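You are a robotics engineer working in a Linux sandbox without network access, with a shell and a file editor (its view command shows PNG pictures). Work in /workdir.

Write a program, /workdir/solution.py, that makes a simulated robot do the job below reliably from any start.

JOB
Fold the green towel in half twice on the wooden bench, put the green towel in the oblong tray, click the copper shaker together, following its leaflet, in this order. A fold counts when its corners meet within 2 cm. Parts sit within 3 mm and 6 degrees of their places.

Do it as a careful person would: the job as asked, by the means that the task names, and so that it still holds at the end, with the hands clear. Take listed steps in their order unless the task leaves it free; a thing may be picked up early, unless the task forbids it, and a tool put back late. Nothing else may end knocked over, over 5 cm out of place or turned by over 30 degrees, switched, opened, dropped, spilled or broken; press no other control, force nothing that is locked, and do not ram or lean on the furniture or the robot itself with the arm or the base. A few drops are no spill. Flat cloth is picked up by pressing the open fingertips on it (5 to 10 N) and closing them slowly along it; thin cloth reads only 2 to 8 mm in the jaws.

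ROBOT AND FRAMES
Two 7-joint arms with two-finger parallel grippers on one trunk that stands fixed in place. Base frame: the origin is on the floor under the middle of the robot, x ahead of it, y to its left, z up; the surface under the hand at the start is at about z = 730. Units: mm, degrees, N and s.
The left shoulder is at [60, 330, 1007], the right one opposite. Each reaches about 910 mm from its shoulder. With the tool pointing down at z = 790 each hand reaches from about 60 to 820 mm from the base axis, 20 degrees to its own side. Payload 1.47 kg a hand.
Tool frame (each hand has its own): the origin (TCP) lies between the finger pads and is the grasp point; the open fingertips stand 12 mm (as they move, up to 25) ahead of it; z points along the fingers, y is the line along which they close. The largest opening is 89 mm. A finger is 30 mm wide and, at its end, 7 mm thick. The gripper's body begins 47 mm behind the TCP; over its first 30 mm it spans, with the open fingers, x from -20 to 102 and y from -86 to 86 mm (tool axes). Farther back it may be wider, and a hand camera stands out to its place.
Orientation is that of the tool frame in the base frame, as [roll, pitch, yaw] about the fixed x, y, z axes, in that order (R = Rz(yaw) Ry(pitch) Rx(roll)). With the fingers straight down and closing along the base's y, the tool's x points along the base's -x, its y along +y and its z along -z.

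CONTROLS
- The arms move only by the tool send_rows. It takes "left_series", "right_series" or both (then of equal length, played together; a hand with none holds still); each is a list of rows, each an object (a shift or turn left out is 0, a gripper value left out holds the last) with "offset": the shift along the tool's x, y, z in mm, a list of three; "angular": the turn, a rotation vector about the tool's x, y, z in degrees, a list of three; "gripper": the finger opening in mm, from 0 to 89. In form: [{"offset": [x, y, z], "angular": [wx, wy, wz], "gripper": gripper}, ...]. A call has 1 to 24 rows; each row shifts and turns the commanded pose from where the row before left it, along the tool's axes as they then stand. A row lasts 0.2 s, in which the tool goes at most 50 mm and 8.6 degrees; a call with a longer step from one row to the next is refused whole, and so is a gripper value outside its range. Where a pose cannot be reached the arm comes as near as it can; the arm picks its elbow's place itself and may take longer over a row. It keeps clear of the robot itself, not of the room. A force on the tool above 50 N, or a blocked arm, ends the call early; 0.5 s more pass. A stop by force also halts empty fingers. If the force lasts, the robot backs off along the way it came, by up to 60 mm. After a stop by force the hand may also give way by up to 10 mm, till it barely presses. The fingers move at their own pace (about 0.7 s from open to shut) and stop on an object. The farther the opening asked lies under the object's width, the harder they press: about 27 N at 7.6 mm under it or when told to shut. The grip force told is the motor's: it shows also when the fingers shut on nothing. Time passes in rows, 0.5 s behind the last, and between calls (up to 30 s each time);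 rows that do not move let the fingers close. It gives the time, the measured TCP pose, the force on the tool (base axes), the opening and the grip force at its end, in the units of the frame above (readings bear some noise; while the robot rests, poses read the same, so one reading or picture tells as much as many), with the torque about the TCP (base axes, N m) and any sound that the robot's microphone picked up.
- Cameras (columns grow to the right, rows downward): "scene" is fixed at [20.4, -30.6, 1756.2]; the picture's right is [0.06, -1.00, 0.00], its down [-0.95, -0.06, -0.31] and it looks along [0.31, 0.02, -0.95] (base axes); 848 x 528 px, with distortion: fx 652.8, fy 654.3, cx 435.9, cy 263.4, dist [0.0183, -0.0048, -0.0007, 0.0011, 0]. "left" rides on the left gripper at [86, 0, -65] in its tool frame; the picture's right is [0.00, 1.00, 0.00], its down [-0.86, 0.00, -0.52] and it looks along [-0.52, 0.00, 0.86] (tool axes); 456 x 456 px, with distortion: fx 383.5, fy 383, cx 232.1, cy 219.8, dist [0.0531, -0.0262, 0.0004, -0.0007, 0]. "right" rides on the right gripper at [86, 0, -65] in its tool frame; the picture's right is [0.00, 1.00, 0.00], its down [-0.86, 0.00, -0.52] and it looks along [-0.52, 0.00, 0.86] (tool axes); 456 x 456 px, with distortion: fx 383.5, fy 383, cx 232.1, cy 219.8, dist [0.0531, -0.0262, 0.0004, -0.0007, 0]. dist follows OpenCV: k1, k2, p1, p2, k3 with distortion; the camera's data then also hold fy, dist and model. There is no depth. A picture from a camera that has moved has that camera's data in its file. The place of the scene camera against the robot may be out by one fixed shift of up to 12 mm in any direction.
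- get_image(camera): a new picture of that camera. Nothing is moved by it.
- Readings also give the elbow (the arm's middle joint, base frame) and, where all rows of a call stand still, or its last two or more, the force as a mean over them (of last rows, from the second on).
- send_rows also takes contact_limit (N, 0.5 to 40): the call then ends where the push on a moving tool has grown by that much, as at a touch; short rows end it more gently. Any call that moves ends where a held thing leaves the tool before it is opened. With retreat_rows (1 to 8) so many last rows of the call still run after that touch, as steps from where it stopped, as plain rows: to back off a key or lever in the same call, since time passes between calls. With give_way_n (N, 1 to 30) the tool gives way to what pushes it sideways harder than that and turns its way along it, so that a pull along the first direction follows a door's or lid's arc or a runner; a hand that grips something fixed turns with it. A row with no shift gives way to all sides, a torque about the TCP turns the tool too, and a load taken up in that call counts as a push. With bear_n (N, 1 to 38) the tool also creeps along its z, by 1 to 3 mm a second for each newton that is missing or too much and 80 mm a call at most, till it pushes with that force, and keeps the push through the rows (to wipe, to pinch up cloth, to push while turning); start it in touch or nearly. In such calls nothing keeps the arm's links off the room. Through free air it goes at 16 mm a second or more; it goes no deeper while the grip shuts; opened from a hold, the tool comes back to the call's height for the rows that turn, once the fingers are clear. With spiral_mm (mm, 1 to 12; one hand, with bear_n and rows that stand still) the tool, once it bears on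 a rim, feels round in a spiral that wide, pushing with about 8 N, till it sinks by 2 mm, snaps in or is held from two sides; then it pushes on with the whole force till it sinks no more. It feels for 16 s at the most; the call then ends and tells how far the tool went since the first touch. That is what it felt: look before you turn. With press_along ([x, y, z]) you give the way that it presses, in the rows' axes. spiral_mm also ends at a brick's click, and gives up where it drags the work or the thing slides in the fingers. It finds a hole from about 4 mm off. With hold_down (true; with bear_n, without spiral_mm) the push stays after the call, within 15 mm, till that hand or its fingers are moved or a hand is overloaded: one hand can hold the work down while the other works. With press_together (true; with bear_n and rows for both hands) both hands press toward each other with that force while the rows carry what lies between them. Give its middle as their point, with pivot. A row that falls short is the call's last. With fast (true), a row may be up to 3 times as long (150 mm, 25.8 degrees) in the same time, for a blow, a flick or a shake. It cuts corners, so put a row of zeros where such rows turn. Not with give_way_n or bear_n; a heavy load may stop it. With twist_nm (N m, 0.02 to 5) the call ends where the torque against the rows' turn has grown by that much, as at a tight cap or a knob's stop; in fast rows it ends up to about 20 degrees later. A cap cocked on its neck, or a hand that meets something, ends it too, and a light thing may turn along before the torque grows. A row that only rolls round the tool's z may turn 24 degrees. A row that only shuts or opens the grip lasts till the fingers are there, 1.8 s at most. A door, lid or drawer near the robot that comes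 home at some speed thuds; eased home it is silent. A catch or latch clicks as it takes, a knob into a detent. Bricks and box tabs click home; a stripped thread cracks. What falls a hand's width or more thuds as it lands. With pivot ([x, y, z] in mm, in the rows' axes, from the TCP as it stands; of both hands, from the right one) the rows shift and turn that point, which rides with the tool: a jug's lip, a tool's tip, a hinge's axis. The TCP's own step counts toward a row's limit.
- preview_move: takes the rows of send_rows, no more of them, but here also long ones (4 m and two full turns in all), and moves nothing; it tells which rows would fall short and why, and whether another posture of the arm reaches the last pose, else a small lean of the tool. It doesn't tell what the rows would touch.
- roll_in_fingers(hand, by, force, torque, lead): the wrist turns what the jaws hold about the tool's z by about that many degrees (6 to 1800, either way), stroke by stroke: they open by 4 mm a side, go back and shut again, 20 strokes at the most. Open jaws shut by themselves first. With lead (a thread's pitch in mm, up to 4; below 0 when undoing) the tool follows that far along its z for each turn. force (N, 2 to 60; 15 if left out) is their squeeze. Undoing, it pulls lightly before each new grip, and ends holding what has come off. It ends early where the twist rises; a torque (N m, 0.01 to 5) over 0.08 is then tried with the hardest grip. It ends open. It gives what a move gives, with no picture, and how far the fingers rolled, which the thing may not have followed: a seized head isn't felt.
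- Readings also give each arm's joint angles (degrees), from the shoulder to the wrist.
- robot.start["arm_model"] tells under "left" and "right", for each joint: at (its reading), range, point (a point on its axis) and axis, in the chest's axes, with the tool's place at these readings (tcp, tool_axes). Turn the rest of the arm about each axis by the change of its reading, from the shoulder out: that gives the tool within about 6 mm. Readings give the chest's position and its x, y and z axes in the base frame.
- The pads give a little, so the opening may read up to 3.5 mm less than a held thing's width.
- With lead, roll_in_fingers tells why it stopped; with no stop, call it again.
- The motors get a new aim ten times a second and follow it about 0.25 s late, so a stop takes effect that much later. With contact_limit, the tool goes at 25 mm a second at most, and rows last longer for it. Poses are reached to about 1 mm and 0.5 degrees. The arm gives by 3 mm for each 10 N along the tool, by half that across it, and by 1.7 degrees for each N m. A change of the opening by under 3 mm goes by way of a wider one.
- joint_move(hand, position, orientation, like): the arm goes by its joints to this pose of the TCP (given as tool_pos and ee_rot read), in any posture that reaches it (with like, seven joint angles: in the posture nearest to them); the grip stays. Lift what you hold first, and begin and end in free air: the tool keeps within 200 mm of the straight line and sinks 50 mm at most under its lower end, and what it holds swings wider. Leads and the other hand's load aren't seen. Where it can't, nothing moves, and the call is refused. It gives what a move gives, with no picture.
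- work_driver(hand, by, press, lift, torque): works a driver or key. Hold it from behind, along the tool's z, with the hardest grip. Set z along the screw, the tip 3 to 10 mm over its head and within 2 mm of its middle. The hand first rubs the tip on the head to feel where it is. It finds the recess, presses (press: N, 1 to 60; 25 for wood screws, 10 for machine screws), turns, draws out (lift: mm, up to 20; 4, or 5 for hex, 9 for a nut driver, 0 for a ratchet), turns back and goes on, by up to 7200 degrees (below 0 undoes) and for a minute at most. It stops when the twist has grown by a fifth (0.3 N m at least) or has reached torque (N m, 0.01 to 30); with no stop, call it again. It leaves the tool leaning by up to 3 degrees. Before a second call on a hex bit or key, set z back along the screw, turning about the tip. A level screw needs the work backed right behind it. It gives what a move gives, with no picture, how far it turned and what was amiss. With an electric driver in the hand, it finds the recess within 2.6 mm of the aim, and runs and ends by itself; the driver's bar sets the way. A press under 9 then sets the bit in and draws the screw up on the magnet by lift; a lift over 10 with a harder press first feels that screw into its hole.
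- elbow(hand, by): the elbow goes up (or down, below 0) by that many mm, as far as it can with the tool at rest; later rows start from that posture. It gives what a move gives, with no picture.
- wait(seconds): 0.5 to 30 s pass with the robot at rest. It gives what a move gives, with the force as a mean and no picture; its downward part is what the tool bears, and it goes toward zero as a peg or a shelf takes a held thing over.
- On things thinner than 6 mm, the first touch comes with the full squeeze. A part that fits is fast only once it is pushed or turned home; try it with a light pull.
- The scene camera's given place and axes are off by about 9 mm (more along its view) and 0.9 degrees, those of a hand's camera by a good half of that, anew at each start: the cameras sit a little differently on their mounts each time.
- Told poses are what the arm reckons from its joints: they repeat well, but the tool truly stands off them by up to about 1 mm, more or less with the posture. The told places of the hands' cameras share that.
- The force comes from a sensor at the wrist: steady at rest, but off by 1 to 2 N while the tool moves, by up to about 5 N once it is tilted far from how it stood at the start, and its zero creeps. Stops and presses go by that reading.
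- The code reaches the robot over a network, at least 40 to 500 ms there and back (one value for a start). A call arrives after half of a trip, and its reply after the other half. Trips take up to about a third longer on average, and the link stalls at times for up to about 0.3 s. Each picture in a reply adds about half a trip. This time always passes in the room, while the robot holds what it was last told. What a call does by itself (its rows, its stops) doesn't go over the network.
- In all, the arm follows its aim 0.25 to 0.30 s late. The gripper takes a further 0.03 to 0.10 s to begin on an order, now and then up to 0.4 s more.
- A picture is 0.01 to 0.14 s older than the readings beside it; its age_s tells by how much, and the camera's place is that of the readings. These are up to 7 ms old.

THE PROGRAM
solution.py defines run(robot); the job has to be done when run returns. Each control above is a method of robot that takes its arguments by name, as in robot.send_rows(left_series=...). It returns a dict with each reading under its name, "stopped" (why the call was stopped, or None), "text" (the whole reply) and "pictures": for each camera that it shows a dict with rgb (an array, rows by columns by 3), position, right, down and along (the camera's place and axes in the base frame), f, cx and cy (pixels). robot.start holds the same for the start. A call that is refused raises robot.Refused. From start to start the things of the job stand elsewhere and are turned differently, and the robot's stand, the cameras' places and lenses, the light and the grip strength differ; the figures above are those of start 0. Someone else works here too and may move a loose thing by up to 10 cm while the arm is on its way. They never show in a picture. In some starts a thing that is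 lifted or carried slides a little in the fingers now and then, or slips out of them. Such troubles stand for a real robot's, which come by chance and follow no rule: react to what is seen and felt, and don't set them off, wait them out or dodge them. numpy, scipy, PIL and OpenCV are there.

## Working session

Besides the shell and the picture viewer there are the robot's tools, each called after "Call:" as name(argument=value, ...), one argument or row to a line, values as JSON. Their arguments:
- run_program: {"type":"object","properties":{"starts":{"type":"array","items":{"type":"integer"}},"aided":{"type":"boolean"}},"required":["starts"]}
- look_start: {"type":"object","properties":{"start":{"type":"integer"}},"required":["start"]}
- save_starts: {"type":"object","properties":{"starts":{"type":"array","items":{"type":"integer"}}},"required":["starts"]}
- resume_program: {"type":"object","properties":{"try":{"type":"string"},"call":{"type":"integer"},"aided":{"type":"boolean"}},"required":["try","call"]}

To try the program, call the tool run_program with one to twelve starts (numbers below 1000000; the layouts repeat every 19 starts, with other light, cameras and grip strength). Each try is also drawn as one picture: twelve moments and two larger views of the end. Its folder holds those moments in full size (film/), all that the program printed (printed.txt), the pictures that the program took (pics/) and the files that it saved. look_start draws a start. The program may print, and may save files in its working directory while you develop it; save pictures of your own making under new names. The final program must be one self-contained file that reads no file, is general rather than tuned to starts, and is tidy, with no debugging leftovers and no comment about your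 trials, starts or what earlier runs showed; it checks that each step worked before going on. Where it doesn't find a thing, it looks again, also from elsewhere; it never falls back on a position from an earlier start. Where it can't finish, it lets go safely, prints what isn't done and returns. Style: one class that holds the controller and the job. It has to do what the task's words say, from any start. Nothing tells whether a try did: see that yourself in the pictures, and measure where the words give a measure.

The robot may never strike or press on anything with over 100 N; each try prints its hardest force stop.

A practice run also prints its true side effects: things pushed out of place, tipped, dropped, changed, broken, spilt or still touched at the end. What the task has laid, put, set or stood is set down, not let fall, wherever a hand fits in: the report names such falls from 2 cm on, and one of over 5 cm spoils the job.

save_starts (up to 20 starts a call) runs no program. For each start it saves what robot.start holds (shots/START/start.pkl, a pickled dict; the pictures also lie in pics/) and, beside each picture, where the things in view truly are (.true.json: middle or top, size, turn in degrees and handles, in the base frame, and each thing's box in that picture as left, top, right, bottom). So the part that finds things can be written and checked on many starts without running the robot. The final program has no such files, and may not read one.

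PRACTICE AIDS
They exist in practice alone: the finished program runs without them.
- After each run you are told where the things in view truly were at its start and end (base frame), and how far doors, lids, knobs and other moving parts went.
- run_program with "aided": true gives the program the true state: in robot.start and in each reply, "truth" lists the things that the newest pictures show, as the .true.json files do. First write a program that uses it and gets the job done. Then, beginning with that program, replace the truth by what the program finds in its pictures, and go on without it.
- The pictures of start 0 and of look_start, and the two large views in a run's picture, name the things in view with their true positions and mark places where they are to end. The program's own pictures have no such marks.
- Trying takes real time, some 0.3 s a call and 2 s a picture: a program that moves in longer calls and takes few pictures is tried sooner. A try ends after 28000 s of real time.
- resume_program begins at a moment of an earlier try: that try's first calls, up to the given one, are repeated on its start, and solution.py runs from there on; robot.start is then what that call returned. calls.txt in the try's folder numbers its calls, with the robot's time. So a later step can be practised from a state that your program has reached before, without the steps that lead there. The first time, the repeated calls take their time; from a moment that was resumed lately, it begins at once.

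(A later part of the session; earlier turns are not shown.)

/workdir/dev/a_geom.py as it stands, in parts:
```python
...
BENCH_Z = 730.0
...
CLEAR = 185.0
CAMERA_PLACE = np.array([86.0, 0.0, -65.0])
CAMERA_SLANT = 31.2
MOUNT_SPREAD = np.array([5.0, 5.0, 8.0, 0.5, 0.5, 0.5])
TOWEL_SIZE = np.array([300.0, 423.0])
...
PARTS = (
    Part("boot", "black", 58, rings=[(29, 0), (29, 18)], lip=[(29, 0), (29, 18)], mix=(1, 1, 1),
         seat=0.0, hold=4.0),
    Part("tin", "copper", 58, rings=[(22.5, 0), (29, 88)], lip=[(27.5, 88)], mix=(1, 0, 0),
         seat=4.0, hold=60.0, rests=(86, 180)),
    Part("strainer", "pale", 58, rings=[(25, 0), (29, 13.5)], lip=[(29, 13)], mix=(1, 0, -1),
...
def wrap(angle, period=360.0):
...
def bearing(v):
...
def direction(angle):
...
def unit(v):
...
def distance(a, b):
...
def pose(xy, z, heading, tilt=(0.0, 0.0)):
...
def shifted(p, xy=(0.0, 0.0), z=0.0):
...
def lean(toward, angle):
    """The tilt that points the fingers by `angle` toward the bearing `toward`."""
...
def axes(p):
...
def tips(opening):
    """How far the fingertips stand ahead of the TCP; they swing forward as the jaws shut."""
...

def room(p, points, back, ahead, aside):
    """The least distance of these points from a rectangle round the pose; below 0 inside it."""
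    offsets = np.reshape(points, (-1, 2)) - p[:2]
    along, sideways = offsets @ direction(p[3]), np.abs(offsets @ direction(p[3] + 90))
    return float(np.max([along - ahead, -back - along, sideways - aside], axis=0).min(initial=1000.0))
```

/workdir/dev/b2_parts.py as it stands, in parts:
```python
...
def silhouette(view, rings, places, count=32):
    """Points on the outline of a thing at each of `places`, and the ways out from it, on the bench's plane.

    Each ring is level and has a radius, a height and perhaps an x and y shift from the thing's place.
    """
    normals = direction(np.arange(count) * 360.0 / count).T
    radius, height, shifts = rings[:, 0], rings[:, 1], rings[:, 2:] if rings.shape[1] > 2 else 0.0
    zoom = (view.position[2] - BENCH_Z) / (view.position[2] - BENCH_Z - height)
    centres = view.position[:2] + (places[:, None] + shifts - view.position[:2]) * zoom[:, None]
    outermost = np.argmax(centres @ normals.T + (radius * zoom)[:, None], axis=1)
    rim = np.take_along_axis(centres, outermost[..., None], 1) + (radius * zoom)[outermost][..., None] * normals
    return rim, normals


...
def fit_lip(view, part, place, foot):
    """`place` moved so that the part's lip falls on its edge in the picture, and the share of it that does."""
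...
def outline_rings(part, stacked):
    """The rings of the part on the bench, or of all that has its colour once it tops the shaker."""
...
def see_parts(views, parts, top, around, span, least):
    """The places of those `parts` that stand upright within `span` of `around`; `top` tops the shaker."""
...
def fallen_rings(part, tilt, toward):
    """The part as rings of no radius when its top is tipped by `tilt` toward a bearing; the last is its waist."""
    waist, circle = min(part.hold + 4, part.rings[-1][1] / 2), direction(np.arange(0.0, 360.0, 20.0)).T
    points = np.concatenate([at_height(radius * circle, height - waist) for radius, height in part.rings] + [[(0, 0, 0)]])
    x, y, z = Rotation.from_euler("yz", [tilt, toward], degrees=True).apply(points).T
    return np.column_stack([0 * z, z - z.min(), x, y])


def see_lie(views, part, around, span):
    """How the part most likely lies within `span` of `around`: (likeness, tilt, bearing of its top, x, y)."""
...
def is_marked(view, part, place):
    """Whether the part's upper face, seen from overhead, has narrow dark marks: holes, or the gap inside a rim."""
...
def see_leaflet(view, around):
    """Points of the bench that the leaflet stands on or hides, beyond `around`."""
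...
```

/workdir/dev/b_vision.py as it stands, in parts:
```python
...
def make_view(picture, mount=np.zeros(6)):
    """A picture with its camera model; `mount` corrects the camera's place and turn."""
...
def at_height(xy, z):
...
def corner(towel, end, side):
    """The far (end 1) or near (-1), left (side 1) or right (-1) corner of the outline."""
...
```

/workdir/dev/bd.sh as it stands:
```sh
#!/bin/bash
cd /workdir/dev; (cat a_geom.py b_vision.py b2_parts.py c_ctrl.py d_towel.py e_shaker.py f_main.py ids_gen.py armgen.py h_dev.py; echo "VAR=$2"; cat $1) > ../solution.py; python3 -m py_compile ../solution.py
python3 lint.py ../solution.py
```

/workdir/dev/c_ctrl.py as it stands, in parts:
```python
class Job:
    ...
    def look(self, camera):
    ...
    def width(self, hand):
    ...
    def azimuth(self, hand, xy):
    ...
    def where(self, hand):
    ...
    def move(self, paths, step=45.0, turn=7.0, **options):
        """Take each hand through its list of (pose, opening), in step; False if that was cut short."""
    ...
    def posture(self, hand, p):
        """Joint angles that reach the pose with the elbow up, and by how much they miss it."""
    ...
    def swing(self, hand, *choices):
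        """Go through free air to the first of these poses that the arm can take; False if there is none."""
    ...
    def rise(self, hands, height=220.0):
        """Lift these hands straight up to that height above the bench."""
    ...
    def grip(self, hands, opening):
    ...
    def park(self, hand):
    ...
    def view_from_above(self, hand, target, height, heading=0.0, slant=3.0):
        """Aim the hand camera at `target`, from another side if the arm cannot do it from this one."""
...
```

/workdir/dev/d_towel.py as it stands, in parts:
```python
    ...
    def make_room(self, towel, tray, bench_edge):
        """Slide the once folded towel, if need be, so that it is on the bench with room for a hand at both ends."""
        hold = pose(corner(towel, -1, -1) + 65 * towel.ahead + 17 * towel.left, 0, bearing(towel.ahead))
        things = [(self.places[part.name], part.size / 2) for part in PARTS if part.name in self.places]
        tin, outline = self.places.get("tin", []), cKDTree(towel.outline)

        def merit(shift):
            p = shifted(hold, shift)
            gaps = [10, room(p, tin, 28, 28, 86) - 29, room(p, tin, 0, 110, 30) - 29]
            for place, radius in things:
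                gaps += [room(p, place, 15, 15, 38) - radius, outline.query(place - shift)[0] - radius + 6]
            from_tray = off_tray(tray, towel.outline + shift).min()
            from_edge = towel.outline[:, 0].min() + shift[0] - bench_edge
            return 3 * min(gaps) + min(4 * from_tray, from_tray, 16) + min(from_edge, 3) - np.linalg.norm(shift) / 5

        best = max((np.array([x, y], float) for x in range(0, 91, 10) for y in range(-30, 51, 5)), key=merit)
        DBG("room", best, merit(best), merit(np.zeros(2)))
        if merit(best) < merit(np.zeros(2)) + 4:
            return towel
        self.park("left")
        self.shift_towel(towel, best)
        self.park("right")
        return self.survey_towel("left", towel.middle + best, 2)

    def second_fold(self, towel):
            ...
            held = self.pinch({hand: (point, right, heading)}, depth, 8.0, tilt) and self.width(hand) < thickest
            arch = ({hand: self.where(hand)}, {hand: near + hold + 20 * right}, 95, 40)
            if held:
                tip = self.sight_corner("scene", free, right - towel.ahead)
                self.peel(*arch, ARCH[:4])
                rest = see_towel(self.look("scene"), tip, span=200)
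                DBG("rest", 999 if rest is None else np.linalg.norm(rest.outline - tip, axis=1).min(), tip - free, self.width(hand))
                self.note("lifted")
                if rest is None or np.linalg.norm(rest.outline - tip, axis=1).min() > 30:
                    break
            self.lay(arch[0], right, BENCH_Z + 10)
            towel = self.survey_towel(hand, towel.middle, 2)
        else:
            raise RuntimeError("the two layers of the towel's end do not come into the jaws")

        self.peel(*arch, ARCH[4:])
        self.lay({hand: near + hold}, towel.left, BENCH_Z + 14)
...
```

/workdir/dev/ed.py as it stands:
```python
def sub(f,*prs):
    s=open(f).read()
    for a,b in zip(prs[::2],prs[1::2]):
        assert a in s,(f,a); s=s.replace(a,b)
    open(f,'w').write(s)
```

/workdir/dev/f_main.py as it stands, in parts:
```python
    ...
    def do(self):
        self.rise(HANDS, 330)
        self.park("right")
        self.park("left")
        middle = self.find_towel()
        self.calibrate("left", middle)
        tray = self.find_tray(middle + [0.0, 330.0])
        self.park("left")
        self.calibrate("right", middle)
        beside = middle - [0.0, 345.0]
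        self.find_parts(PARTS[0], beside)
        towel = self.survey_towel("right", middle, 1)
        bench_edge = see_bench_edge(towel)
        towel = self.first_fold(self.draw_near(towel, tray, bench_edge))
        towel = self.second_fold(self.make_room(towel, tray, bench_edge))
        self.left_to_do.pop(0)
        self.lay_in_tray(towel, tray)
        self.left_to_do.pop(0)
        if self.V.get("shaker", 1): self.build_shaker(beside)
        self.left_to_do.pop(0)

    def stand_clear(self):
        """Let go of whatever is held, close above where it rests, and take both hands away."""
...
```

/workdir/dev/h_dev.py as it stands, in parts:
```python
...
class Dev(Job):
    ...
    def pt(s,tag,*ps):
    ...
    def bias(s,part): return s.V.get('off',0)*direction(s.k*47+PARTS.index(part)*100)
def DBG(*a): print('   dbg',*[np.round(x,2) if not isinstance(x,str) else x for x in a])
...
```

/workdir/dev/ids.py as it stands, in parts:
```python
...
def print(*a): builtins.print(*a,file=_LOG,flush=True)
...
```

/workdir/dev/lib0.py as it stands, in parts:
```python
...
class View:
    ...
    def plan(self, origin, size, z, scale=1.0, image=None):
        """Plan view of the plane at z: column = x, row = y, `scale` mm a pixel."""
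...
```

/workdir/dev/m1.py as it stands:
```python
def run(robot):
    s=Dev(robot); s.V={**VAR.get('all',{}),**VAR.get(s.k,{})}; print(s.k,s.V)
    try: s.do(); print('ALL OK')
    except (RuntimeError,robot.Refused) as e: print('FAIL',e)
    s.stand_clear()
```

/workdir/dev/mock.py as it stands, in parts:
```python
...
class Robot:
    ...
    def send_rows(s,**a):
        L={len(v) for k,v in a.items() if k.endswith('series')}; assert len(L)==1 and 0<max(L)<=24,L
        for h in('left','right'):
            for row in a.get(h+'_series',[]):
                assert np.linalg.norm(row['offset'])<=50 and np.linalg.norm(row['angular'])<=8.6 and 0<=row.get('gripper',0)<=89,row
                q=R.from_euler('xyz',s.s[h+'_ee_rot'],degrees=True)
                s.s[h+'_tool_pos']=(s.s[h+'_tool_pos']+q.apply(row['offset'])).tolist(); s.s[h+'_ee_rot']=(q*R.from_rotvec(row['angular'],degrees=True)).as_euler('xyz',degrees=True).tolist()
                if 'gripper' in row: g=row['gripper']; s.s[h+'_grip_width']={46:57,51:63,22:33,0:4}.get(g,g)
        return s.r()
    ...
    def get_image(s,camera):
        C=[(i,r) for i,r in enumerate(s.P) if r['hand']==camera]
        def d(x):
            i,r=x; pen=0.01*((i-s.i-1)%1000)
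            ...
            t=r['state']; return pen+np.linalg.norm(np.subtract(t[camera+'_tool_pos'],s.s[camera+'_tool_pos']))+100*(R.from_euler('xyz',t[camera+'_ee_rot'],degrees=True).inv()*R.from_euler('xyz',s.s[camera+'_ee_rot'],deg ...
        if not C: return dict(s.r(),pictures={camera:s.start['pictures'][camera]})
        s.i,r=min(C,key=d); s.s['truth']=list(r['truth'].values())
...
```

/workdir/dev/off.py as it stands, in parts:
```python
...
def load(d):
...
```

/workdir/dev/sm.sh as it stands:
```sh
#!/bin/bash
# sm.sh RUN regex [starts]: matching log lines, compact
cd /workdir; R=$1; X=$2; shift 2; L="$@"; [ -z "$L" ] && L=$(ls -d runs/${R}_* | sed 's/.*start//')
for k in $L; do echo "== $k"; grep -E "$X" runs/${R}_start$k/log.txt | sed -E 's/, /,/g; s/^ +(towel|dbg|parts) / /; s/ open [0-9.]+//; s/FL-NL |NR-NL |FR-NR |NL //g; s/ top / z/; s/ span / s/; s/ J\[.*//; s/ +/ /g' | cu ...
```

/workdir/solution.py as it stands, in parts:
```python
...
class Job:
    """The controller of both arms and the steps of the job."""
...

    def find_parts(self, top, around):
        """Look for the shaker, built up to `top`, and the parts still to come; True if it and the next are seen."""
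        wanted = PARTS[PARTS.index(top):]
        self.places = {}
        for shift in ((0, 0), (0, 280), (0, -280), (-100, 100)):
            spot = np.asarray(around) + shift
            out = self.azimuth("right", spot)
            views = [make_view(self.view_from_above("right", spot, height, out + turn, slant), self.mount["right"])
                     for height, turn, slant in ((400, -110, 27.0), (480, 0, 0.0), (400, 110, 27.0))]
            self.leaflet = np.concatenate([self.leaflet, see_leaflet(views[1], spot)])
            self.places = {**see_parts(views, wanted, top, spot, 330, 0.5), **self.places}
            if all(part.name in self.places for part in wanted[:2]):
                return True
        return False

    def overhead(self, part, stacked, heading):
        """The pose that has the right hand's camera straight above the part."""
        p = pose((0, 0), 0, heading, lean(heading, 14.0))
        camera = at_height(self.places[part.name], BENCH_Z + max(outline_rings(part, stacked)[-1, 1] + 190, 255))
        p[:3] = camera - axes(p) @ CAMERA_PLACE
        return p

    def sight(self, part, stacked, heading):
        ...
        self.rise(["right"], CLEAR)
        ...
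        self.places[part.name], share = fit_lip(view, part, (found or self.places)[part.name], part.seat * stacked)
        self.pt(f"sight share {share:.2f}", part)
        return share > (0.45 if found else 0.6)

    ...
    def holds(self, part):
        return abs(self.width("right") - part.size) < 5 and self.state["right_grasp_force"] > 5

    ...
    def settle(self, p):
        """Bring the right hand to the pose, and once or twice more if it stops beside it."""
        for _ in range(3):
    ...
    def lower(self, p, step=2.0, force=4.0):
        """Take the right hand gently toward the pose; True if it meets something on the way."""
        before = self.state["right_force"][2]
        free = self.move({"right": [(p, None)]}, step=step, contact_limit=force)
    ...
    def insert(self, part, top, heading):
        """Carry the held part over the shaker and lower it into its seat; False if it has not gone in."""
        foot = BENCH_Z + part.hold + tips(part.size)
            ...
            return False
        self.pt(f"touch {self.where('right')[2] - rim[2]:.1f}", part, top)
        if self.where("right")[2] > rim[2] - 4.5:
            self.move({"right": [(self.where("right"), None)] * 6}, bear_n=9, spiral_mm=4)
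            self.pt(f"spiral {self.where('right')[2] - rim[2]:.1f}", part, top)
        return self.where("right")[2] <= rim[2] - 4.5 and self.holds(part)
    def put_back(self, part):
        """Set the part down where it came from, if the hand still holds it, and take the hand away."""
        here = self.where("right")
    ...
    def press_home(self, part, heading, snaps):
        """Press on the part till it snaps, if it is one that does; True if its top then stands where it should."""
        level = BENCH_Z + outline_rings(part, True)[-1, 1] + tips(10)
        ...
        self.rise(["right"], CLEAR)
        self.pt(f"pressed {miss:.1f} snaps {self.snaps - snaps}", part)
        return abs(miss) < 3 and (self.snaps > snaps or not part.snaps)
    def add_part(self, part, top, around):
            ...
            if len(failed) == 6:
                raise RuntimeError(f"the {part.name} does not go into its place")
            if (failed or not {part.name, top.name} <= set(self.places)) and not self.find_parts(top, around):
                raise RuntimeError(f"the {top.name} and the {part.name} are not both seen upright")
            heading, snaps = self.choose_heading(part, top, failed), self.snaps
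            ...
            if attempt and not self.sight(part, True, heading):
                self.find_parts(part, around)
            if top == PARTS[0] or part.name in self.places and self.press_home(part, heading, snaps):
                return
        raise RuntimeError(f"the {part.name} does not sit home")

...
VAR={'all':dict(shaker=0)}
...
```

```bash
cd /workdir/dev; cat > e_shaker.py <<'E'

    # ------------------------------------------------------------ finding the shaker's parts

    def find_parts(self, top, part, around):
        """Look for the shaker, built up to `top`, and the parts to come; gives the tilt and bearing of `part`."""
        self.places, lie = {}, (0.55, 0, 0.0)
        for shift in ((0, 0), (0, 250), (0, -250), (-100, 100)):
            spot = np.asarray(around) + shift
            out = self.azimuth("right", spot)
            views = [make_view(self.view_from_above("right", spot, height, out + turn, slant), self.mount["right"])
                     for height, turn, slant in ((400, -110, 27.0), (480, 0, 0.0), (400, 110, 27.0))]
            if not len(self.leaflet):
                self.leaflet = see_leaflet(views[1], spot)
            self.places = {**see_parts(views, PARTS[PARTS.index(top):], top, spot, 330, 0.5), **self.places}
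            lie = max(lie, see_lie(views, part, spot, 330))
            if lie[0] > 0.72 and top.name in self.places:
                break
        self.places.pop(part.name, None)
        if lie[3:]:
            self.places[part.name] = np.array(lie[3:])
        self.pt(f"found {np.round(lie, 2).tolist()} {list(self.places)}", part)
        return lie[1:3]

    def overhead(self, part, stacked, heading):
        """The pose that has the right hand's camera straight above the part."""
        p = pose((0, 0), 0, heading, lean(heading, 14.0))
        camera = at_height(self.places[part.name], BENCH_Z + max(outline_rings(part, stacked)[-1, 1] + 190, 255))
        p[:3] = camera - axes(p) @ CAMERA_PLACE
        return p

    def sight(self, part, stacked, heading):
        """Take the part's exact place from overhead; gives that view, or None if the part is no longer there."""
        self.rise(["right"], CLEAR)
        self.swing("right", self.overhead(part, stacked, heading))
        view = self.look("right")
        found = see_parts([view], [part], part if stacked else None, self.places[part.name], 15, 0.6)
        place, share = fit_lip(view, part, (found or self.places)[part.name], part.seat * stacked)
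        if share < (0.45 if found else 0.6):
            self.pt(f"unseen share {share:.2f}", part)
            return None
        self.places[part.name] = place
        self.pt(f"sight share {share:.2f}", part)
        return view

    def is_under_hand(self, part, least):
        return bool(see_parts([self.look("right")], [part], None, self.where("right")[:2], 6, least))

    def obstacles(self, top, held=None):
        """Points on the leaflet, on the shaker as built up to `top`, and on the loose parts but the held one."""
        points = [at_height(self.leaflet[::4] + [0.35 * up, 0.0], BENCH_Z + up) for up in range(0, 241, 40)]
        for part in PARTS:
            if part.name in self.places and part != held:
                height = outline_rings(part, part == top)[-1, 1]
                points += [at_height(self.places[part.name] + part.size / 2 * circle(16), BENCH_Z + up)
                           for up in np.linspace(0, height, 5)]
        return np.concatenate(points)

    # ------------------------------------------------------------ handling the shaker's parts

    def holds(self, part, slack=5.0):
        return abs(self.width("right") - part.size) < slack and self.state["right_grasp_force"] > 5

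    def settle(self, p):
        """Bring the right hand to the pose, and once or twice more if it stops beside it."""
        for _ in range(3):
            if not self.move({"right": [(p, None)]}, step=20):
                return False
            if distance(self.where("right"), p) < 0.6:
                break
        return True

    def lower(self, p, step=2.0, force=4.0):
        """Take the right hand gently toward the pose; True if it meets something on the way."""
        before = self.state["right_force"][2]
        free = self.move({"right": [(p, None)]}, step=step, contact_limit=force)
        return not free or self.state["right_force"][2] - before > 2.5

    def pick(self, part, grasp, upright):
        """Come down to the pose and grip the part; False if it is not in the hand then."""
        self.move({"right": [(pose(grasp, BENCH_Z + CLEAR, grasp[3], grasp[4:]), part.size + 18)]})
        if self.lower(shifted(grasp, z=15), 20) or self.lower(grasp, 5) or not self.settle(grasp):
            return False
        if upright and not self.is_under_hand(part, 0.35):
            return False
        self.move({"right": [(self.where("right"), part.size + gap) for gap in (4, -20, -20)]})
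        self.pt(f"gripped w{self.width('right')}", part)
        return self.holds(part, 5.0 if upright else 13.0)

    def let_go(self, part):
        """Open the right hand a little wider than the part and take it straight up."""
        self.grip(["right"], part.size + 18)
        self.rise(["right"], CLEAR)

    def choose_grasp(self, part, top, failed):
        """The upright grasp with most room at the part and at the shaker, and that room."""
        here, there, points = self.places[part.name], self.places[top.name], self.obstacles(top, part)
        out, z = self.azimuth("right", (here + there) / 2), BENCH_Z + part.hold + tips(part.size)

        def merit(heading):
            gaps = (room(pose(here, z, heading), part.size + 18, points),
                    room(pose(there, z + part.seat, heading), part.size + 18, self.obstacles(top, top)))
            wrist = min(distance(place - 100 * direction(heading), self.shoulder["right"]) for place in (here, there))
            tried = sum(abs(wrap(heading - other, 180)) < 30 for other in failed)
            return 4 * min(*gaps, 8) + 2 * min(*gaps, 30) + min(wrist, 220) / 2 - 20 * tried - abs(heading - out) / 15

        for heading in sorted(out + np.arange(-150, 151, 10), key=merit, reverse=True) + [out]:
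            if all(self.posture("right", self.overhead(thing, thing == top, heading))[1] < 2 for thing in (part, top)):
                break
        return pose(here, z, heading), room(pose(here, z, heading), part.size + 18, points)

    def stand_aside(self, part, top, tilt, toward, clearing):
        """Set a fallen or hemmed-in part down in the clear, turned as far toward upright as the hand can.

        The hand takes it with the camera dipped and sets it down with the camera raised.
        """
        here, points = self.places[part.name], self.obstacles(top, part)
        out, opening = self.azimuth("right", here), part.size + 18
        headings = toward + np.array([0, -20, 20, 180, 160, 200]) if tilt % 180 else out + np.arange(-150, 151, 15)
        plans = []
        for heading in headings:
            askew = abs(wrap(heading - toward)) if tilt % 180 else 0.0
            for dip in (0, 14, 21, 28):
                turn = min(tilt, dip + RAISE) if askew < 90 and dip + RAISE >= min(tilt, 100) else 0
                grasp = waist_grasp(part, tilt, here, heading, -dip)
                gap = room(grasp, opening, points)
                cost = dip / 4 + abs(wrap(askew, 180)) / 2 + abs(wrap(heading - out)) / 30
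                if abs(wrap(heading - out)) < 165:
                    plans.append((5 * min(gap, 5) + min(gap, 20) + turn / 3 - cost, grasp, dip, turn, askew > 90))
        plans.sort(key=lambda plan: -plan[0])
        _, grasp, dip, turn, backward = next((p for p in plans if self.posture("right", p[1])[1] < 2), plans[0])
        rest = max((waist_grasp(part, tilt - turn, clearing + [0.0, y], 180.0 * backward, turn - dip)
                    for y in (0, 50, 100, 150)), key=lambda p: min(room(p, opening, points), 50))
        DBG("aside", tilt, toward, grasp[3], dip, turn, room(grasp, opening, points), rest[:3])

        self.rise(["right"])
        self.swing("right", pose(grasp, BENCH_Z + 220, grasp[3], grasp[4:]))
        level = grasp[2] + max(outline_rings(top, True)[-1, 1] + 15, 55)
        way = [shifted(grasp, z=8), pose(grasp, level, grasp[3]), pose(rest, level, rest[3]), shifted(rest, z=40)]
        if self.pick(part, grasp, False):
            self.move({"right": [(p, None) for p in way]}, step=20)
            self.pt("turned", part)
            if self.holds(part, 13.0):
                self.lower(shifted(self.where("right"), z=rest[2] - 15 - self.where("right")[2]), 3.0, 3.0)
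                self.pt(f"set {self.where('right')[2] - rest[2]:.1f}", part)
        self.let_go(part)
        self.pt("left", part)

    def insert(self, part, top, grasp):
        """Carry the held part over the shaker and lower it into its seat; False if it has not gone in."""
        rim = pose(self.places[top.name] + self.bias(part), grasp[2] + outline_rings(top, True)[-1, 1], grasp[3])
        low, high = grasp[2] + 55, max(rim[2] + 16, grasp[2] + 55)
        stations = np.linspace(grasp[:2], rim[:2], int(distance(grasp, rim) / 18) + 2)
        points = self.obstacles(top, part)
        way = [shifted(grasp, z=8)] + [pose(xy, high, rim[3]) for xy in stations]
        for k, xy in enumerate(stations):
            if distance(xy, rim) < 80 or room(pose(xy, low, rim[3]), part.size, points) < 15:
                break
            way = [shifted(grasp, z=8), pose(grasp, low, rim[3]), pose(xy, low, rim[3]), pose(xy, high, rim[3]), pose(rim, high, rim[3])]
        way = self.drop(part, way)
        if not (self.move({"right": [(p, None) for p in way]}, step=20) and self.holds(part)):
            return False
        if high > rim[2] + 20 and self.lower(shifted(rim, z=16), 10):
            return False
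        if not (self.settle(shifted(rim, z=12)) and self.is_under_hand(PARTS[0], 0.15)):
            return False
        snaps = self.snaps
        if not (self.lower(shifted(rim, z=-20)) and self.holds(part)):
            return False
        self.pt(f"touch {self.where('right')[2] - rim[2]:.1f}", part, top)
        seated = max(self.where("right")[2], rim[2]) - 4.5
        if self.where("right")[2] > seated and self.snaps == snaps:
            self.move({"right": [(self.where("right"), None)] * 6}, bear_n=9, spiral_mm=4)
            self.pt(f"spiral {self.where('right')[2] - rim[2]:.1f}", part, top)
        return self.snaps > snaps or self.where("right")[2] <= seated and self.holds(part)

    def put_back(self, part, grasp):
        """Set the part down where it came from, if the hand still holds it, and take the hand away."""
        here = self.where("right")
        if self.holds(part, 13.0) and here[2] > grasp[2] + 2:
            self.move({"right": [(pose(p, max(here[2] + 25, grasp[2] + 60), here[3]), None) for p in (here, grasp)]},
                      step=20)
            if self.holds(part, 13.0) and not self.lower(shifted(grasp, z=20), 10):
                self.lower(shifted(grasp, z=-4))
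        self.let_go(part)

    def press_home(self, part, heading, snaps):
        """Press on the part till it snaps, if it is one that does; True if its top then stands where it should."""
        level = BENCH_Z + outline_rings(part, True)[-1, 1] + tips(10)
        p = pose(self.places[part.name], level, heading)
        self.grip(["right"], 10)
        self.move({"right": [(pose(p, BENCH_Z + CLEAR, heading), None)]})
        if self.settle(shifted(p, z=16)) and self.is_under_hand(PARTS[0], 0.15) and self.lower(shifted(p, z=-6)):
            for force in (18, 28, 36) if part.snaps else (6,):
                self.move({"right": [(self.where("right"), None)] * 10}, bear_n=force)
                if self.snaps > snaps:
                    break
        miss = self.where("right")[2] - level
        self.rise(["right"], CLEAR)
        self.pt(f"pressed {miss:.1f} snaps {self.snaps - snaps}", part)
        return abs(miss) < 3 and (self.snaps > snaps or not part.snaps)

    # ------------------------------------------------------------ the shaker's steps

    def bring_part(self, part, top, around, clearing):
        """Get the part into its seat on the shaker that is built up to `top`; gives the hand's heading there."""
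        failed, stand, lie = [], None, (0, 0.0)
        for attempt in range(12):
            stand = self.places.get(top.name, stand)
            if attempt or not {part.name, top.name} <= set(self.places):
                lie = self.find_parts(top, part, around)
            if failed and not lie[0] and distance(self.places.get(part.name, stand), stand) < 6:
                # It has slipped from the fingers and is not on the bench: it may have fallen into its seat.
                self.places[part.name] = self.places.get(top.name, stand)
                if self.sight(part, True, failed[-1]):
                    return failed[-1]
                del self.places[part.name]
            if not {part.name, top.name} <= set(self.places):
                raise RuntimeError(f"the {top.name} and the {part.name} are not both seen")
            grasp, gap = self.choose_grasp(part, top, failed)
            DBG("grasp", part.name, grasp[3], gap)
            if not lie[0] and gap > 2:
                view = self.sight(top, True, grasp[3]) and self.sight(part, False, grasp[3])
                if view and part.marked not in (None, is_marked(view, part, self.places[part.name])):
                    lie = (180, 0.0)
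                else:
                    grasp[:2] = self.places[part.name]
                    if view and self.pick(part, grasp, True) and self.insert(part, top, grasp):
                        self.places[part.name] = self.where("right")[:2]
                        self.let_go(part)
                        return grasp[3]
                    self.put_back(part, grasp)
                    failed.append(grasp[3])
                    continue
            self.stand_aside(part, top, *lie, clearing)
        raise RuntimeError(f"the {part.name} does not go into its place")

    def build_shaker(self, around, clearing):
        self.park("left")
        self.places = {}
        for top, part in zip(PARTS, PARTS[1:]):
            snaps = self.snaps
            heading = self.bring_part(part, top, around, clearing)
            self.places.pop(top.name, None)
            for attempt in range(3):
                if attempt and not self.sight(part, True, heading):
                    self.find_stack(part, around)
                if top == PARTS[0] or self.press_home(part, heading, snaps):
                    break
            else:
                raise RuntimeError(f"the {part.name} does not sit home")
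E
```

```text
(no output)
```

```bash
cd /workdir/dev; python3 - <<'E'
from ed import sub
s=open('e_shaker.py').read()
i=s.index('    def find_parts'); j=s.index('    def overhead')
s=s[:i]+'''    def find_parts(self, top, around):
        """Look for the shaker, built up to `top`, and the parts to come; gives the next one's tilt and bearing."""
        wanted = PARTS[PARTS.index(top):]
        self.places, likeness, lie = {}, 0.5, (0, 0.0)
        for shift in ((0, 0), (0, 250), (0, -250), (-100, 100)):
            spot = np.asarray(around) + shift
            out = self.azimuth("right", spot)
            views = [make_view(self.view_from_above("right", spot, height, out + turn, slant), self.mount["right"])
                     for height, turn, slant in ((400, -110, 27.0), (480, 0, 0.0), (400, 110, 27.0))]
            if not len(self.leaflet):
                self.leaflet = see_leaflet(views[1], spot)
            self.places = {**see_parts(views, wanted[:1] + wanted[2:], top, spot, 330, 0.5), **self.places}
            for part in wanted[1:2]:
                score, tilt, toward, *place = see_lie(views, part, spot, 330)
                if score > likeness:
                    likeness, lie, self.places[part.name] = score, (tilt, toward), np.array(place)
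                self.pt(f"found {likeness:.2f} {lie} {len(self.places)}", part)
            if top.name in self.places and (likeness > 0.72 or top == PARTS[-1]):
                break
        return lie

'''+s[j:]
i=s.index('        low, high = grasp[2] + 55'); j=s.index('        if not (self.move({"right": [(p, None) for p in way]}, step=20) and self.holds')
s=s[:i]+'''        lifted, high = shifted(grasp, z=55), max(rim[2] + 16, grasp[2] + 55)
        beside = shifted(lifted, unit((rim - grasp)[:2]) * max(distance(grasp, rim) - 90, 0))
        if min(room(p, part.size, self.obstacles(top, part)) for p in np.linspace(lifted, beside, 8)) < 15:
            beside = lifted
        way = [shifted(grasp, z=8), lifted, beside, pose(beside, high, rim[3]), pose(rim, high, rim[3])]
        way = self.drop(part, way)
'''+s[j:]
s=s.replace('''                    self.find_stack(part, around)
                if top == PARTS[0] or self.press_home(part, heading, snaps):''','''                    self.find_parts(part, around)
                if top == PARTS[0] or part.name in self.places and self.press_home(part, heading, snaps):''').replace('self.find_parts(top, part, around)','self.find_parts(top, around)')
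s=s.replace('likeness, lie','best, lie').replace('score > likeness','score > best').replace('{likeness:.2f}','{best:.2f}').replace('(likeness > 0.72','(best > 0.72')
open('e_shaker.py','w').write(s)
s=open('a_geom.py').read(); i=s.index('def room(')
s=s[:i]+'''def circle(count):
    return direction(np.arange(count) * 360.0 / count).T


def room(p, opening, points):
    """The least distance of these points from the hand at this pose; below 0 inside it."""
    boxes = np.array([[(-15, -opening / 2 - 14, -40), (15, opening / 2 + 14, tips(opening))]] + HAND_BOXES)
    local = ((points - p[:3]) @ axes(p))[:, None]
    return float(np.maximum(boxes[:, 0] - local, local - boxes[:, 1]).max(-1).min(initial=1000.0))
'''
s=s.replace('MOUNT_SPREAD =','''HAND_BOXES = [[(-22, -86, -120), (22, 86, -42)], [(0, -32, -110), (104, 32, -47)], [(-46, -46, -300), (46, 46, -80)]]
RAISE = 72.0
MOUNT_SPREAD =''')
open('a_geom.py','w').write(s)
sub('b2_parts.py','normals = direction(np.arange(count) * 360.0 / count).T','normals = circle(count)',
'''    waist, circle = min(part.hold + 4, part.rings[-1][1] / 2), direction(np.arange(0.0, 360.0, 20.0)).T
    points = np.concatenate([at_height(radius * circle, height - waist) for radius, height in part.rings] + [[(0, 0, 0)]])
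    x, y, z = Rotation.from_euler("yz", [tilt, toward], degrees=True).apply(points).T
    return np.column_stack([0 * z, z - z.min(), x, y])
''','''    waist = min(part.hold + 4, part.rings[-1][1] / 2)
    points = [at_height(radius * circle(18), height - waist) for radius, height in part.rings] + [np.zeros((1, 3))]
    x, y, z = Rotation.from_euler("yz", [tilt, toward], degrees=True).apply(np.concatenate(points)).T
    return np.column_stack([0 * z, z - z.min(), x, y])


def waist_grasp(part, tilt, place, heading, pitch):
    """The pose, pitched toward its heading, whose fingertips hold the tipped part by its waist, clear of the bench."""
    lowest = 8 * direction(pitch)[0] + 15 * abs(direction(pitch)[1]) + 2
    p = pose(place, BENCH_Z + max(fallen_rings(part, tilt, 0.0)[-1, 1], lowest), heading, lean(heading, pitch))
    p[:3] -= axes(p)[:, 2] * (tips(part.size) - 8)
    return p
''')
sub('d_towel.py','''        hold = pose(corner(towel, -1, -1) + 65 * towel.ahead + 17 * towel.left, 0, bearing(towel.ahead))
        things = [(self.places[part.name], part.size / 2) for part in PARTS if part.name in self.places]
        tin, outline = self.places.get("tin", []), cKDTree(towel.outline)
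''','''        hold = pose(corner(towel, -1, -1) + 66 * towel.ahead + 17 * towel.left, BENCH_Z + tips(46), bearing(towel.ahead))
        points, outline = self.obstacles(PARTS[0]), cKDTree(towel.outline)
''','''            p = shifted(hold, shift)
            gaps = [10, room(p, tin, 28, 28, 86) - 29, room(p, tin, 0, 110, 30) - 29]
            for place, radius in things:
                gaps += [room(p, place, 15, 15, 38) - radius, outline.query(place - shift)[0] - radius + 6]
''','''            gaps = [10, room(shifted(hold, shift), 48, points)]
            gaps += [outline.query(self.places[part.name] - shift)[0] - part.size / 2 + 4
                     for part in PARTS if part.name in self.places]
''')
sub('f_main.py','self.build_shaker(beside)','self.build_shaker(beside, middle - [40.0, 100.0])')
sub('h_dev.py','    V={}\n','''    V={}; dropped=()
    def drop(s,part,way):
        how=s.V.get('drop',{}).get(part.name)
        if how is None or part.name in s.dropped: return way
        s.dropped+=(part.name,); g=way[0]
        if how==0: pts=[(p,None) for p in way[:2]]+[((way[1]*2+way[2])/3,None),(way[2],89),(way[2],89)]
        else:
            a=pose(g,g[2]+110,g[3],lean(g[3],how)); pts=[(g,None),(pose(g,a[2],g[3]),None),(a,None),(a,89),(a,89)]
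        s.move({'right':pts},step=20); s.move({'right':[(s.where('right'),part.size-20)]*6}); s.pt('INJECT',part)
        return [s.where('right')]
''')
E
cat > g4.py <<'E'
def run(robot):
    s=Dev(robot); s.V=VAR; s.mount['right']=np.array(VAR['mount']); middle=np.array(VAR['middle'])
    try: s.build_shaker(middle-[0,345],middle-[40,100]); print('ALL OK')
    except (RuntimeError,robot.Refused) as e: print('FAIL',e)
    s.stand_clear()
E
cat ids.py | head -20; head -c 600 ids_gen.py; echo; tail -12 ids_gen.py | cut -c1-200; ./bd.sh m1.py "{'all':dict(drop=dict(tin=0,strainer=60,dome=60,cap=60))}"; python3 mock.py 6 028; grep -E "ALL OK|FAIL" /tmp/mock/log.txt
```

```text
import pickle,glob,os
d={}
for f in glob.glob('/workdir/shots/*/start.pkl'):
    s=pickle.load(open(f,'rb')); d[tuple(int(round(v)) for v in s['pictures']['scene']['position'])]=int(f.split('/')[-2])
print('IDS =',d)
print('''def start_id(robot):
    return IDS.get(tuple(int(round(v)) for v in robot.start['pictures']['scene']['position']),-1) if 'scene' in robot.start['pictures'] else -1
import builtins
_LOG=open('log.txt','w')
def print(*a): builtins.print(*a,file=_LOG,flush=True)
''')
IDS = {(316, 80, 1794): 3, (155, 156, 1791): 23, (125, -32, 1781): 33, (220, -137, 1774): 8, (185, -74, 1766): 5, (162, 56, 1791): 17, (261, 83, 1812): 35, (124, 267, 2124): 26, (269, -76, 1793): 27, (245, 5, 1809): 21, (319, -14, 1789): 9, (202, 36, 1802): 2, (159, 191, 1809): 11, (19, -99, 1796): 25, (307, 111, 1786): 13, (122, -86, 1801): 6, (205, -766, 1178): 14, (187, -140, 1779): 19, (124, -123, 1757): 29, (188, -5, 1817): 30, (218, 80, 1778): 24, (294, 32, 1833): 36, (164, -111, 1760): 52, (242, 24, 1796): 7, (20, -31, 1756): 0, (220, 62, 1756): 31, (349, -8, 1810): 22, (253, -188, 1760
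IDS = {(316, 80, 1794): 3, (155, 156, 1791): 23, (125, -32, 1781): 33, (220, -137, 1774): 8, (185, -74, 1766): 5, (162, 56, 1791): 17, (261, 83, 1812): 35, (124, 267, 2124): 26, (269, -76, 1793): 27, 
def start_id(robot):
    return IDS.get(tuple(int(round(v)) for v in robot.start['pictures']['scene']['position']),-1) if 'scene' in robot.start['pictures'] else -1
import builtins
_LOG=open('log.txt','w')
def print(*a): builtins.print(*a,file=_LOG,flush=True)

mock calls 137
FAIL the two layers of the towel's end do not come into the jaws
```

```bash
cd /workdir/dev; python3 - <<'E'
from ed import sub
sub('mock.py',"        if not C: return","        if camera=='scene' and s.n>20: p=dict(s.start['pictures'][camera]); p['rgb']=0*p['rgb']; return dict(s.r(),pictures={camera:p})\n        if not C: return",
"{46:57,51:63,22:33,0:4}.get(g,g)","{38:57,43:63,14:33,0:4}.get(g,g); s.s[h+'_grasp_force']=20*(g in(38,43,14,0))")
import pickle,glob
print(sorted((int(f.split('/')[-2]),[round(x) for x in p]) for f in glob.glob('/workdir/shots/*/start.pkl') for p in [pickle.load(open(f,'rb'))['pictures']['scene']['position']] if abs(p[2]-1790)>70 or abs(p[1])>180))
E
python3 mock.py 6 028; grep -E "ALL OK|FAIL|grasp |aside|found" /tmp/mock/log.txt | cut -c1-140| head; cat > /tmp/ik.py <<'E'
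import runpy,pickle,numpy as np,os,types
os.chdir('/tmp/mock'); g=runpy.run_path('/workdir/solution.py'); globals().update(g); import builtins; print=builtins.print
for k in (0,6,12,7,3):
    st=pickle.load(open(f'/workdir/shots/{k}/start.pkl','rb')); j=Job(types.SimpleNamespace(start=st))
    import json,glob
    c=[t['centre'][:2] for f in glob.glob(f'/workdir/shots/{k}/pics/*.true.json') for t in json.load(open(f))['things'] if t['name']=='green towel'][0]
    p=waist_grasp(PARTS[4],0,np.array(c)-[40,100],0,72); a,m=j.posture('right',p); print(k,p.round(),a.round(),round(m,1))
E
python3 /tmp/ik.py; cd ..; python3 -c "
import pickle
for k in (12,18,9):
    r=pickle.load(open(f'runs/029_start{k}/p012_right.pkl','rb')); print(k,r['mount'].round(2).tolist(),r['truth']['green towel']['centre'])"; tail -2 runs/029_start18/calls.txt | cut -c1-100
```

```text
[(1, [388, -815, 1230]), (11, [159, 191, 1809]), (14, [205, -766, 1178]), (18, [142, 238, 2116]), (20, [253, -188, 1760]), (26, [124, 267, 2124]), (28, [286, 289, 1762])]
mock calls 258
  parts found 0.54 (0, 0.0) 2 tin [389, -354, 734, 822] t0
  parts found 0.54 (0, 0.0) 2 tin [287, -370, 730, 818] t0
  parts found 0.54 (0, 0.0) 5 tin [389, -354, 734, 822] t0
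  parts found 0.54 (0, 0.0) 5 tin [389, -354, 734, 822] t0
  parts found 0.54 (0, 0.0) 2 tin [389, -354, 734, 822] t0
  parts found 0.54 (0, 0.0) 2 tin [287, -370, 730, 818] t0
  parts found 0.54 (0, 0.0) 5 tin [389, -354, 734, 822] t0
  parts found 0.54 (0, 0.0) 5 tin [389, -354, 734, 822] t0
   dbg grasp tin 55.97 31.5
  parts found 0.54 (0, 0.0) 2 tin [389, -354, 734, 822] t0
0 [349. -71. 754.   0.   0. -72.] [  46.   30.   25.  152. -111.   83.  175.] 0.1
6 [365. -62. 754.   0.   0. -72.] [  56.   29.   14.  149. -111.   77.  175.] 0.1
12 [ 572. -133.  754.    0.    0.  -72.] [ 50.  61. -13. 128.  38. -71.  15.] 0.1
7 [464.  28. 754.   0.   0. -72.] [  60.   37.    0.  127. -114.   65.  165.] 0.0
3 [ 560. -154.  754.    0.    0.  -72.] [ 45.  60. -10. 132.  35. -76.  14.] 0.0
12 [0.64, 3.89, 0.7, -0.01, 0.54, 0.07] [628.0, -33.0, 731.0]
18 [-1.0, -3.77, -5.51, -0.34, -0.03, -0.17] [543.0, 72.0, 731.0]
9 [-3.35, 2.47, 6.07, 0.0, -0.15, -0.31] [534.0, 84.0, 731.0]
102 237.7 s get_image
103 240.1 s joint_move
```

```bash
cd /workdir/dev; python3 - <<'E'
from ed import sub
sub('e_shaker.py','''        rest = max((waist_grasp(part, tilt - turn, clearing + [0.0, y], 180.0 * backward, turn - dip)
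                    for y in (0, 50, 100, 150)), key=lambda p: min(room(p, opening, points), 50))
''','''        rests = [waist_grasp(part, tilt - turn, spot, self.azimuth("right", spot) + 100 * backward, turn - dip)
                 for spot in clearing + [(x, y) for y in (-100, -50, 0, 50) for x in (-40, 20)]]
        rest = max(rests, key=lambda p: min(room(p, opening, points), 40) + min(distance(p, self.shoulder["right"]), 540) / 5)
''','out + np.arange(-150, 151, 10)','out + np.arange(-140, 141, 10)')
sub('f_main.py','middle - [40.0, 100.0]','middle')
sub('g4.py','middle-[40,100]','middle')
sub('d_towel.py','''                if rest is None or np.linalg.norm(rest.outline - tip, axis=1).min() > 30:''','''                if rest is None or np.linalg.norm(rest.outline - tip, axis=1).min() > 25:''')
E
./bd.sh m1.py "{}"; sed -i "s/p=waist_grasp(PARTS\[4\],0,np.array(c)-\[40,100\],0,72)/c=np.array(c)+[20,0]; p=waist_grasp(PARTS[4],0,c,j.azimuth('right',c),72)/" /tmp/ik.py; python3 /tmp/ik.py
cat > /tmp/g5.py <<'E'
def run(robot):
    s=Dev(robot); s.V=VAR; s.mount['right']=np.array(VAR['mount']); middle=np.array(VAR['middle'])
    s.find_parts(PARTS[0],middle-[0,345])
    for part,t in ((1,86),(2,180),(3,118),(4,91),(4,0)): s.stand_aside(PARTS[part],PARTS[0],t,170.,middle)
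E
cp /tmp/g5.py g5.py; V="dict(mount=[-1.0,-3.77,-5.51,-0.34,-0.03,-0.17],middle=[543.,72.],drop=dict(tin=50,strainer=60,dome=60,cap=60))"; ./bd.sh g5.py "$V"; python3 mock.py 18 029; grep -E "dbg aside" /tmp/mock/log.txt; ./bd.sh g4.py "$V";  python3 mock.py 18 028
```

```text
0 [414.  18. 754.  45.  50. -51.] [ 45.  60.   0. 139.   0. -92.  -0.] 0.0
6 [430.  27. 754.  44.  50. -52.] [ 44.  60.  -0. 137.   0. -89.  -0.] 0.0
12 [634. -40. 754.  27.  32. -64.] [ 27.  63.   0. 113.  -0. -68.   0.] 0.0
7 [529. 117. 754.  44.  50. -52.] [ 44.  63.   0. 112.   0. -67.   0.] 0.0
3 [622. -61. 754.  26.  31. -65.] [ 26.  62.  -0. 117.  -0. -71.  -0.] 0.0
mock calls 64
   dbg aside 86 170.0 170.0 14 86 13.72 [493.54  63.42 778.15]
   dbg aside 180 170.0 -15.35 28 100.0 22.51 [493.54  63.42 761.54]
   dbg aside 118 170.0 170.0 28 100.0 52.15 [493.76  14.66 752.57]
   dbg aside 91 170.0 150.0 21 91 17.41 [491.53  61.59 754.47]
   dbg aside 0 170.0 -0.87 0 0 25.49 [503.    22.   756.49]
mock calls 436
```

Call:
resume_program(
  try="029_start18",
  call=103,
  aided=true,
)

```text
start 18: the program ran to its end; ended at 873 s after 285 calls; force stops 0; side effects: sk dome on the floor; picture: runs/030_start18/film.png
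truly, at the start (base frame, mm): green towel middle [543.0, 72.0, 731.0], its own corners [[708.0, 281.0, 731.0], [409.0, 295.0, 731.0], [385.0, -127.0, 731.0], [684.0, -141.0, 732.0]], 100% lying open; wooden bench top [649.0, -201.0, 730.0], turned 90.0 degrees; tray top [513.0, 420.0, 734.0], turned -86.0 degrees; shaker boot middle [648.0, -273.0, 739.0], turned 91.0 degrees; shaker tin middle [570.0, -189.0, 774.0], turned 19.0 degrees; strainer middle [557.0, -331.0, 737.0], turned 17.0 degrees; shaker dome middle [436.0, -205.0, 751.0], turned 147.0 degrees; shaker cap middle [453.0, -335.0, 739.0], turned -124.0 degrees; blue box inner wall middle [528.0, -401.0, 731.0], turned to 0.0 degrees (shut 90.0, open 0.0); blue box wall top middle [528.0, -428.0, 731.0], turned to -0.0 degrees (shut 90.0, open 0.0); blue box right front ear middle [413.0, -454.0, 731.0], turned to -0.0 degrees (shut 90.0, open 0.0); blue box front wall middle [528.0, -455.0, 731.0], turned to -0.0 degrees (shut 90.0, open 0.0); blue box left front ear middle [644.0, -454.0, 731.0], turned to -0.0 degrees (shut 90.0, open 0.0); brandy middle [712.0, -379.0, 739.0], turned -90.0 degrees; blue box right side middle [413.0, -566.0, 731.0], turned to 0.0 degrees (shut 90.0, open 0.0); blue box middle [528.0, -566.0, 731.0], turned -180.0 degrees
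truly, at the end (base frame, mm): green towel middle [515.0, 429.0, 741.0], its own corners [[412.0, 370.0, 737.0], [420.0, 366.0, 735.0], [417.0, 357.0, 740.0], [410.0, 357.0, 735.0]], 25% lying open; wooden bench top [649.0, -201.0, 730.0], turned 90.0 degrees; tray top [513.0, 422.0, 734.0], turned -87.0 degrees; shaker boot middle [648.0, -274.0, 739.0], turned 90.0 degrees; shaker tin middle [648.0, -274.0, 778.0], turned -124.0 degrees; strainer middle [647.0, -274.0, 817.0], turned -74.0 degrees; shaker cap middle [453.0, -335.0, 739.0], turned -124.0 degrees; blue box right front ear middle [413.0, -454.0, 732.0], turned to 0.0 degrees (shut 90.0, open 0.0); blue box right side middle [413.0, -566.0, 732.0], turned to 0.0 degrees (shut 90.0, open 0.0); oblong tray middle [513.0, 422.0, 740.0], turned -87.0 degrees; blue box front wall middle [528.0, -455.0, 732.0], turned to -0.0 degrees (shut 90.0, open 0.0); blue box wall top middle [528.0, -428.0, 731.0], turned to 0.0 degrees (shut 90.0, open 0.0); ring handle middle [505.0, 630.0, 760.0], turned 90.0 degrees; blue box right back ear middle [413.0, -676.0, 732.0], turned to 0.0 degrees (shut 90.0, open 0.0); blue box inner wall middle [528.0, -401.0, 732.0], turned to 0.0 degrees (shut 90.0, open 0.0); blue box middle [528.0, -566.0, 732.0], turned -180.0 degrees
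truly, parts that move: blue box inner wall turns from 90 (shut) to 0 (open) degrees: 0 at the start, 0 to 0.2 on the way, 0 at the end; blue box wall top turns from 90 (shut) to 0 (open) degrees: -0 at the start, -0 to 0.1 on the way, 0 at the end; blue box right front ear turns from 90 (shut) to 0 (open) degrees: -0 at the start, -0 to -0 on the way, 0 at the end; blue box front wall turns from 90 (shut) to 0 (open) degrees: -0 at the start, -0 to -0 on the way, -0 at the end; blue box left front ear turns from 90 (shut) to 0 (open) degrees: -0 at the start, -0 to -0 on the way, 0 at the end; blue box right side turns from 90 (shut) to 0 (open) degrees: 0 at the start, 0 to 0 on the way, 0 at the end; blue box right back ear turns from 90 (shut) to 0 (open) degrees: 0 at the start, 0 to 0 on the way, 0 at the end; blue box back wall turns from 90 (shut) to 0 (open) degrees: -0 at the start, -0 to -0 on the way, 0 at the end
```

```bash
cd /workdir; W=120 dev/sm.sh 030 'parts |dbg (aside|grasp|marks)|FAIL|ALL OK|REFUSED|reach' | head -80
```

```text
== 18
 found 0.98 (0,0.0) 5 tin [570,-189,730,818] t0
 grasp tin 0.14 46.39
 sight share 0.86 boot [648,-273,730,748] t0 err[-0.5,-0.9]
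 sight share 0.86 tin [570,-189,730,818] t0 err[-0.8,-1.3]
 marks tin [0.15 0.29 0.36]
 gripped w57.2 tin [570,-190,730,818] t0
 INJECT tin [559,-194,717,797] t86
 found 0.97 (86,np.float64(180.0)) 5 tin [559,-194,717,797] t86
 grasp tin 40.0 46.39
 aside 86 180.0 180.0 14 86 14.11 [493.54 63.42 778.15]
 gripped w55.3 tin [559,-195,717,797] t86
 turned tin [533,107,719,794] t86
 left tin [533,107,719,794] t86
 found 0.50 (0,0.0) 4 tin [533,107,719,794] t86
 found 0.98 (86,np.float64(39.0)) 5 tin [533,107,719,794] t86
 grasp tin 34.93 122.68
 aside 86 39.0 39.0 14 86 111.07 [493.54 63.42 778.15]
 gripped w55.3 tin [532,107,719,794] t86
 turned tin [503,73,773,862] t1
 set -2.8 tin [503,73,730,819] t1
 left tin [502,73,730,818] t0
 found 0.50 (0,0.0) 4 tin [502,73,730,818] t0
 found 0.96 (0,0.0) 5 tin [502,73,730,818] t0
 grasp tin 33.99 134.86
 sight share 0.86 boot [648,-273,730,748] t0 err[-0.8,-1.2]
 sight share 0.90 tin [502,73,730,818] t0 err[-0.1,-1.3]
 marks tin [0.06 0.21 0.33]
 gripped w56.4 tin [503,73,730,818] t0
 found 0.50 (0,0.0) 4 tin [503,73,730,818] t0
 found 0.95 (0,0.0) 5 tin [503,73,730,818] t0
 grasp tin 73.94 166.11
 sight share 0.78 boot [648,-273,730,748] t0 err[-1.0,-0.9]
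 sight share 0.83 tin [503,73,730,818] t0 err[-1.1,-1.2]
 marks tin [0.05 0.13 0.26]
 gripped w57.6 tin [502,73,730,818] t0
 touch -12.5 tin [647,-274,734,822] t0 | boot [648,-274,730,748] t0
 grasp strainer -137.2 32.47
 sight share 0.82 tin [647,-274,734,822] t0 err[-0.8,-1.5]
 sight share 0.94 strainer [557,-331,730,743] t0 err[-1.2,-1.7]
 marks strainer [0.43 0.69 0.85]
 gripped w56.8 strainer [557,-332,730,744] t1
 INJECT strainer [470,-416,733,747] t180
 found 0.81 (0,0.0) 4 strainer [470,-416,733,747] t180
 grasp strainer -41.79 33.85
 sight share 0.93 tin [647,-274,734,822] t0 err[-0.5,-1.4]
 sight share 0.46 strainer [470,-416,733,747] t180 err[-3.1,-0.6]
 marks strainer [0. 0.01 0.01]
 aside 180 0.0 -42.01 28 100.0 24.44 [493.54 63.42 761.54]
 gripped w50.4 strainer [469,-417,733,746] t180
 turned strainer [510,82,756,834] t82
 set -0.1 strainer [511,82,718,797] t81
 left strainer [490,63,730,743] t0
 found 0.50 (0,0.0) 3 strainer [490,63,730,743] t0
 found 0.90 (0,0.0) 4 strainer [490,63,730,743] t0
 grasp strainer 3.85 146.21
 sight share 0.75 tin [647,-274,734,822] t0 err[-0.8,-1.1]
 sight share 0.97 strainer [490,63,730,743] t0 err[-0.1,-0.8]
 marks strainer [0.41 0.69 0.87]
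 gripped w57.2 strainer [491,63,730,744] t0
 found 0.50 (0,0.0) 3 strainer [491,63,730,743] t0
 found 0.89 (0,0.0) 4 strainer [491,63,730,743] t0
 grasp strainer -26.29 144.24
 sight share 0.78 tin [647,-274,734,822] t0 err[-0.7,-1.2]
 sight share 0.85 strainer [491,63,730,743] t0 err[-0.3,-0.9]
 marks strainer [0.45 0.77 0.99]
 gripped w57.2 strainer [491,63,730,744] t0
 touch -7.5 strainer [647,-274,814,828] t0 | tin [647,-274,734,822] t0
 pressed -0.4 snaps 0 strainer [647,-274,810,823] t0
 grasp dome 10.49 45.91
 sight share 1.00 strainer [647,-274,810,823] t0 err[-1.2,-1.4]
 sight share 0.96 dome [436,-205,730,773] t0 err[-1.3,-1.6]
 marks dome [0.13 0.38 0.59]
 gripped w63.6 dome [436,-206,730,773] t0
 INJECT dome [896,-117,-25,70] t122
 found 0.50 (0,0.0) 2 dome [896,-117,-25,70] t122
 found 0.50 (0,0.0) 2 dome [896,-117,-25,70] t122
 found 0.50 (0,0.0) 2 dome [896,-117,-25,70] t122
 found 0.50 (0,0.0) 2 dome [896,-117,-25,70] t122
 unseen share 0.60 dome [896,-117,-25,70] t122
```

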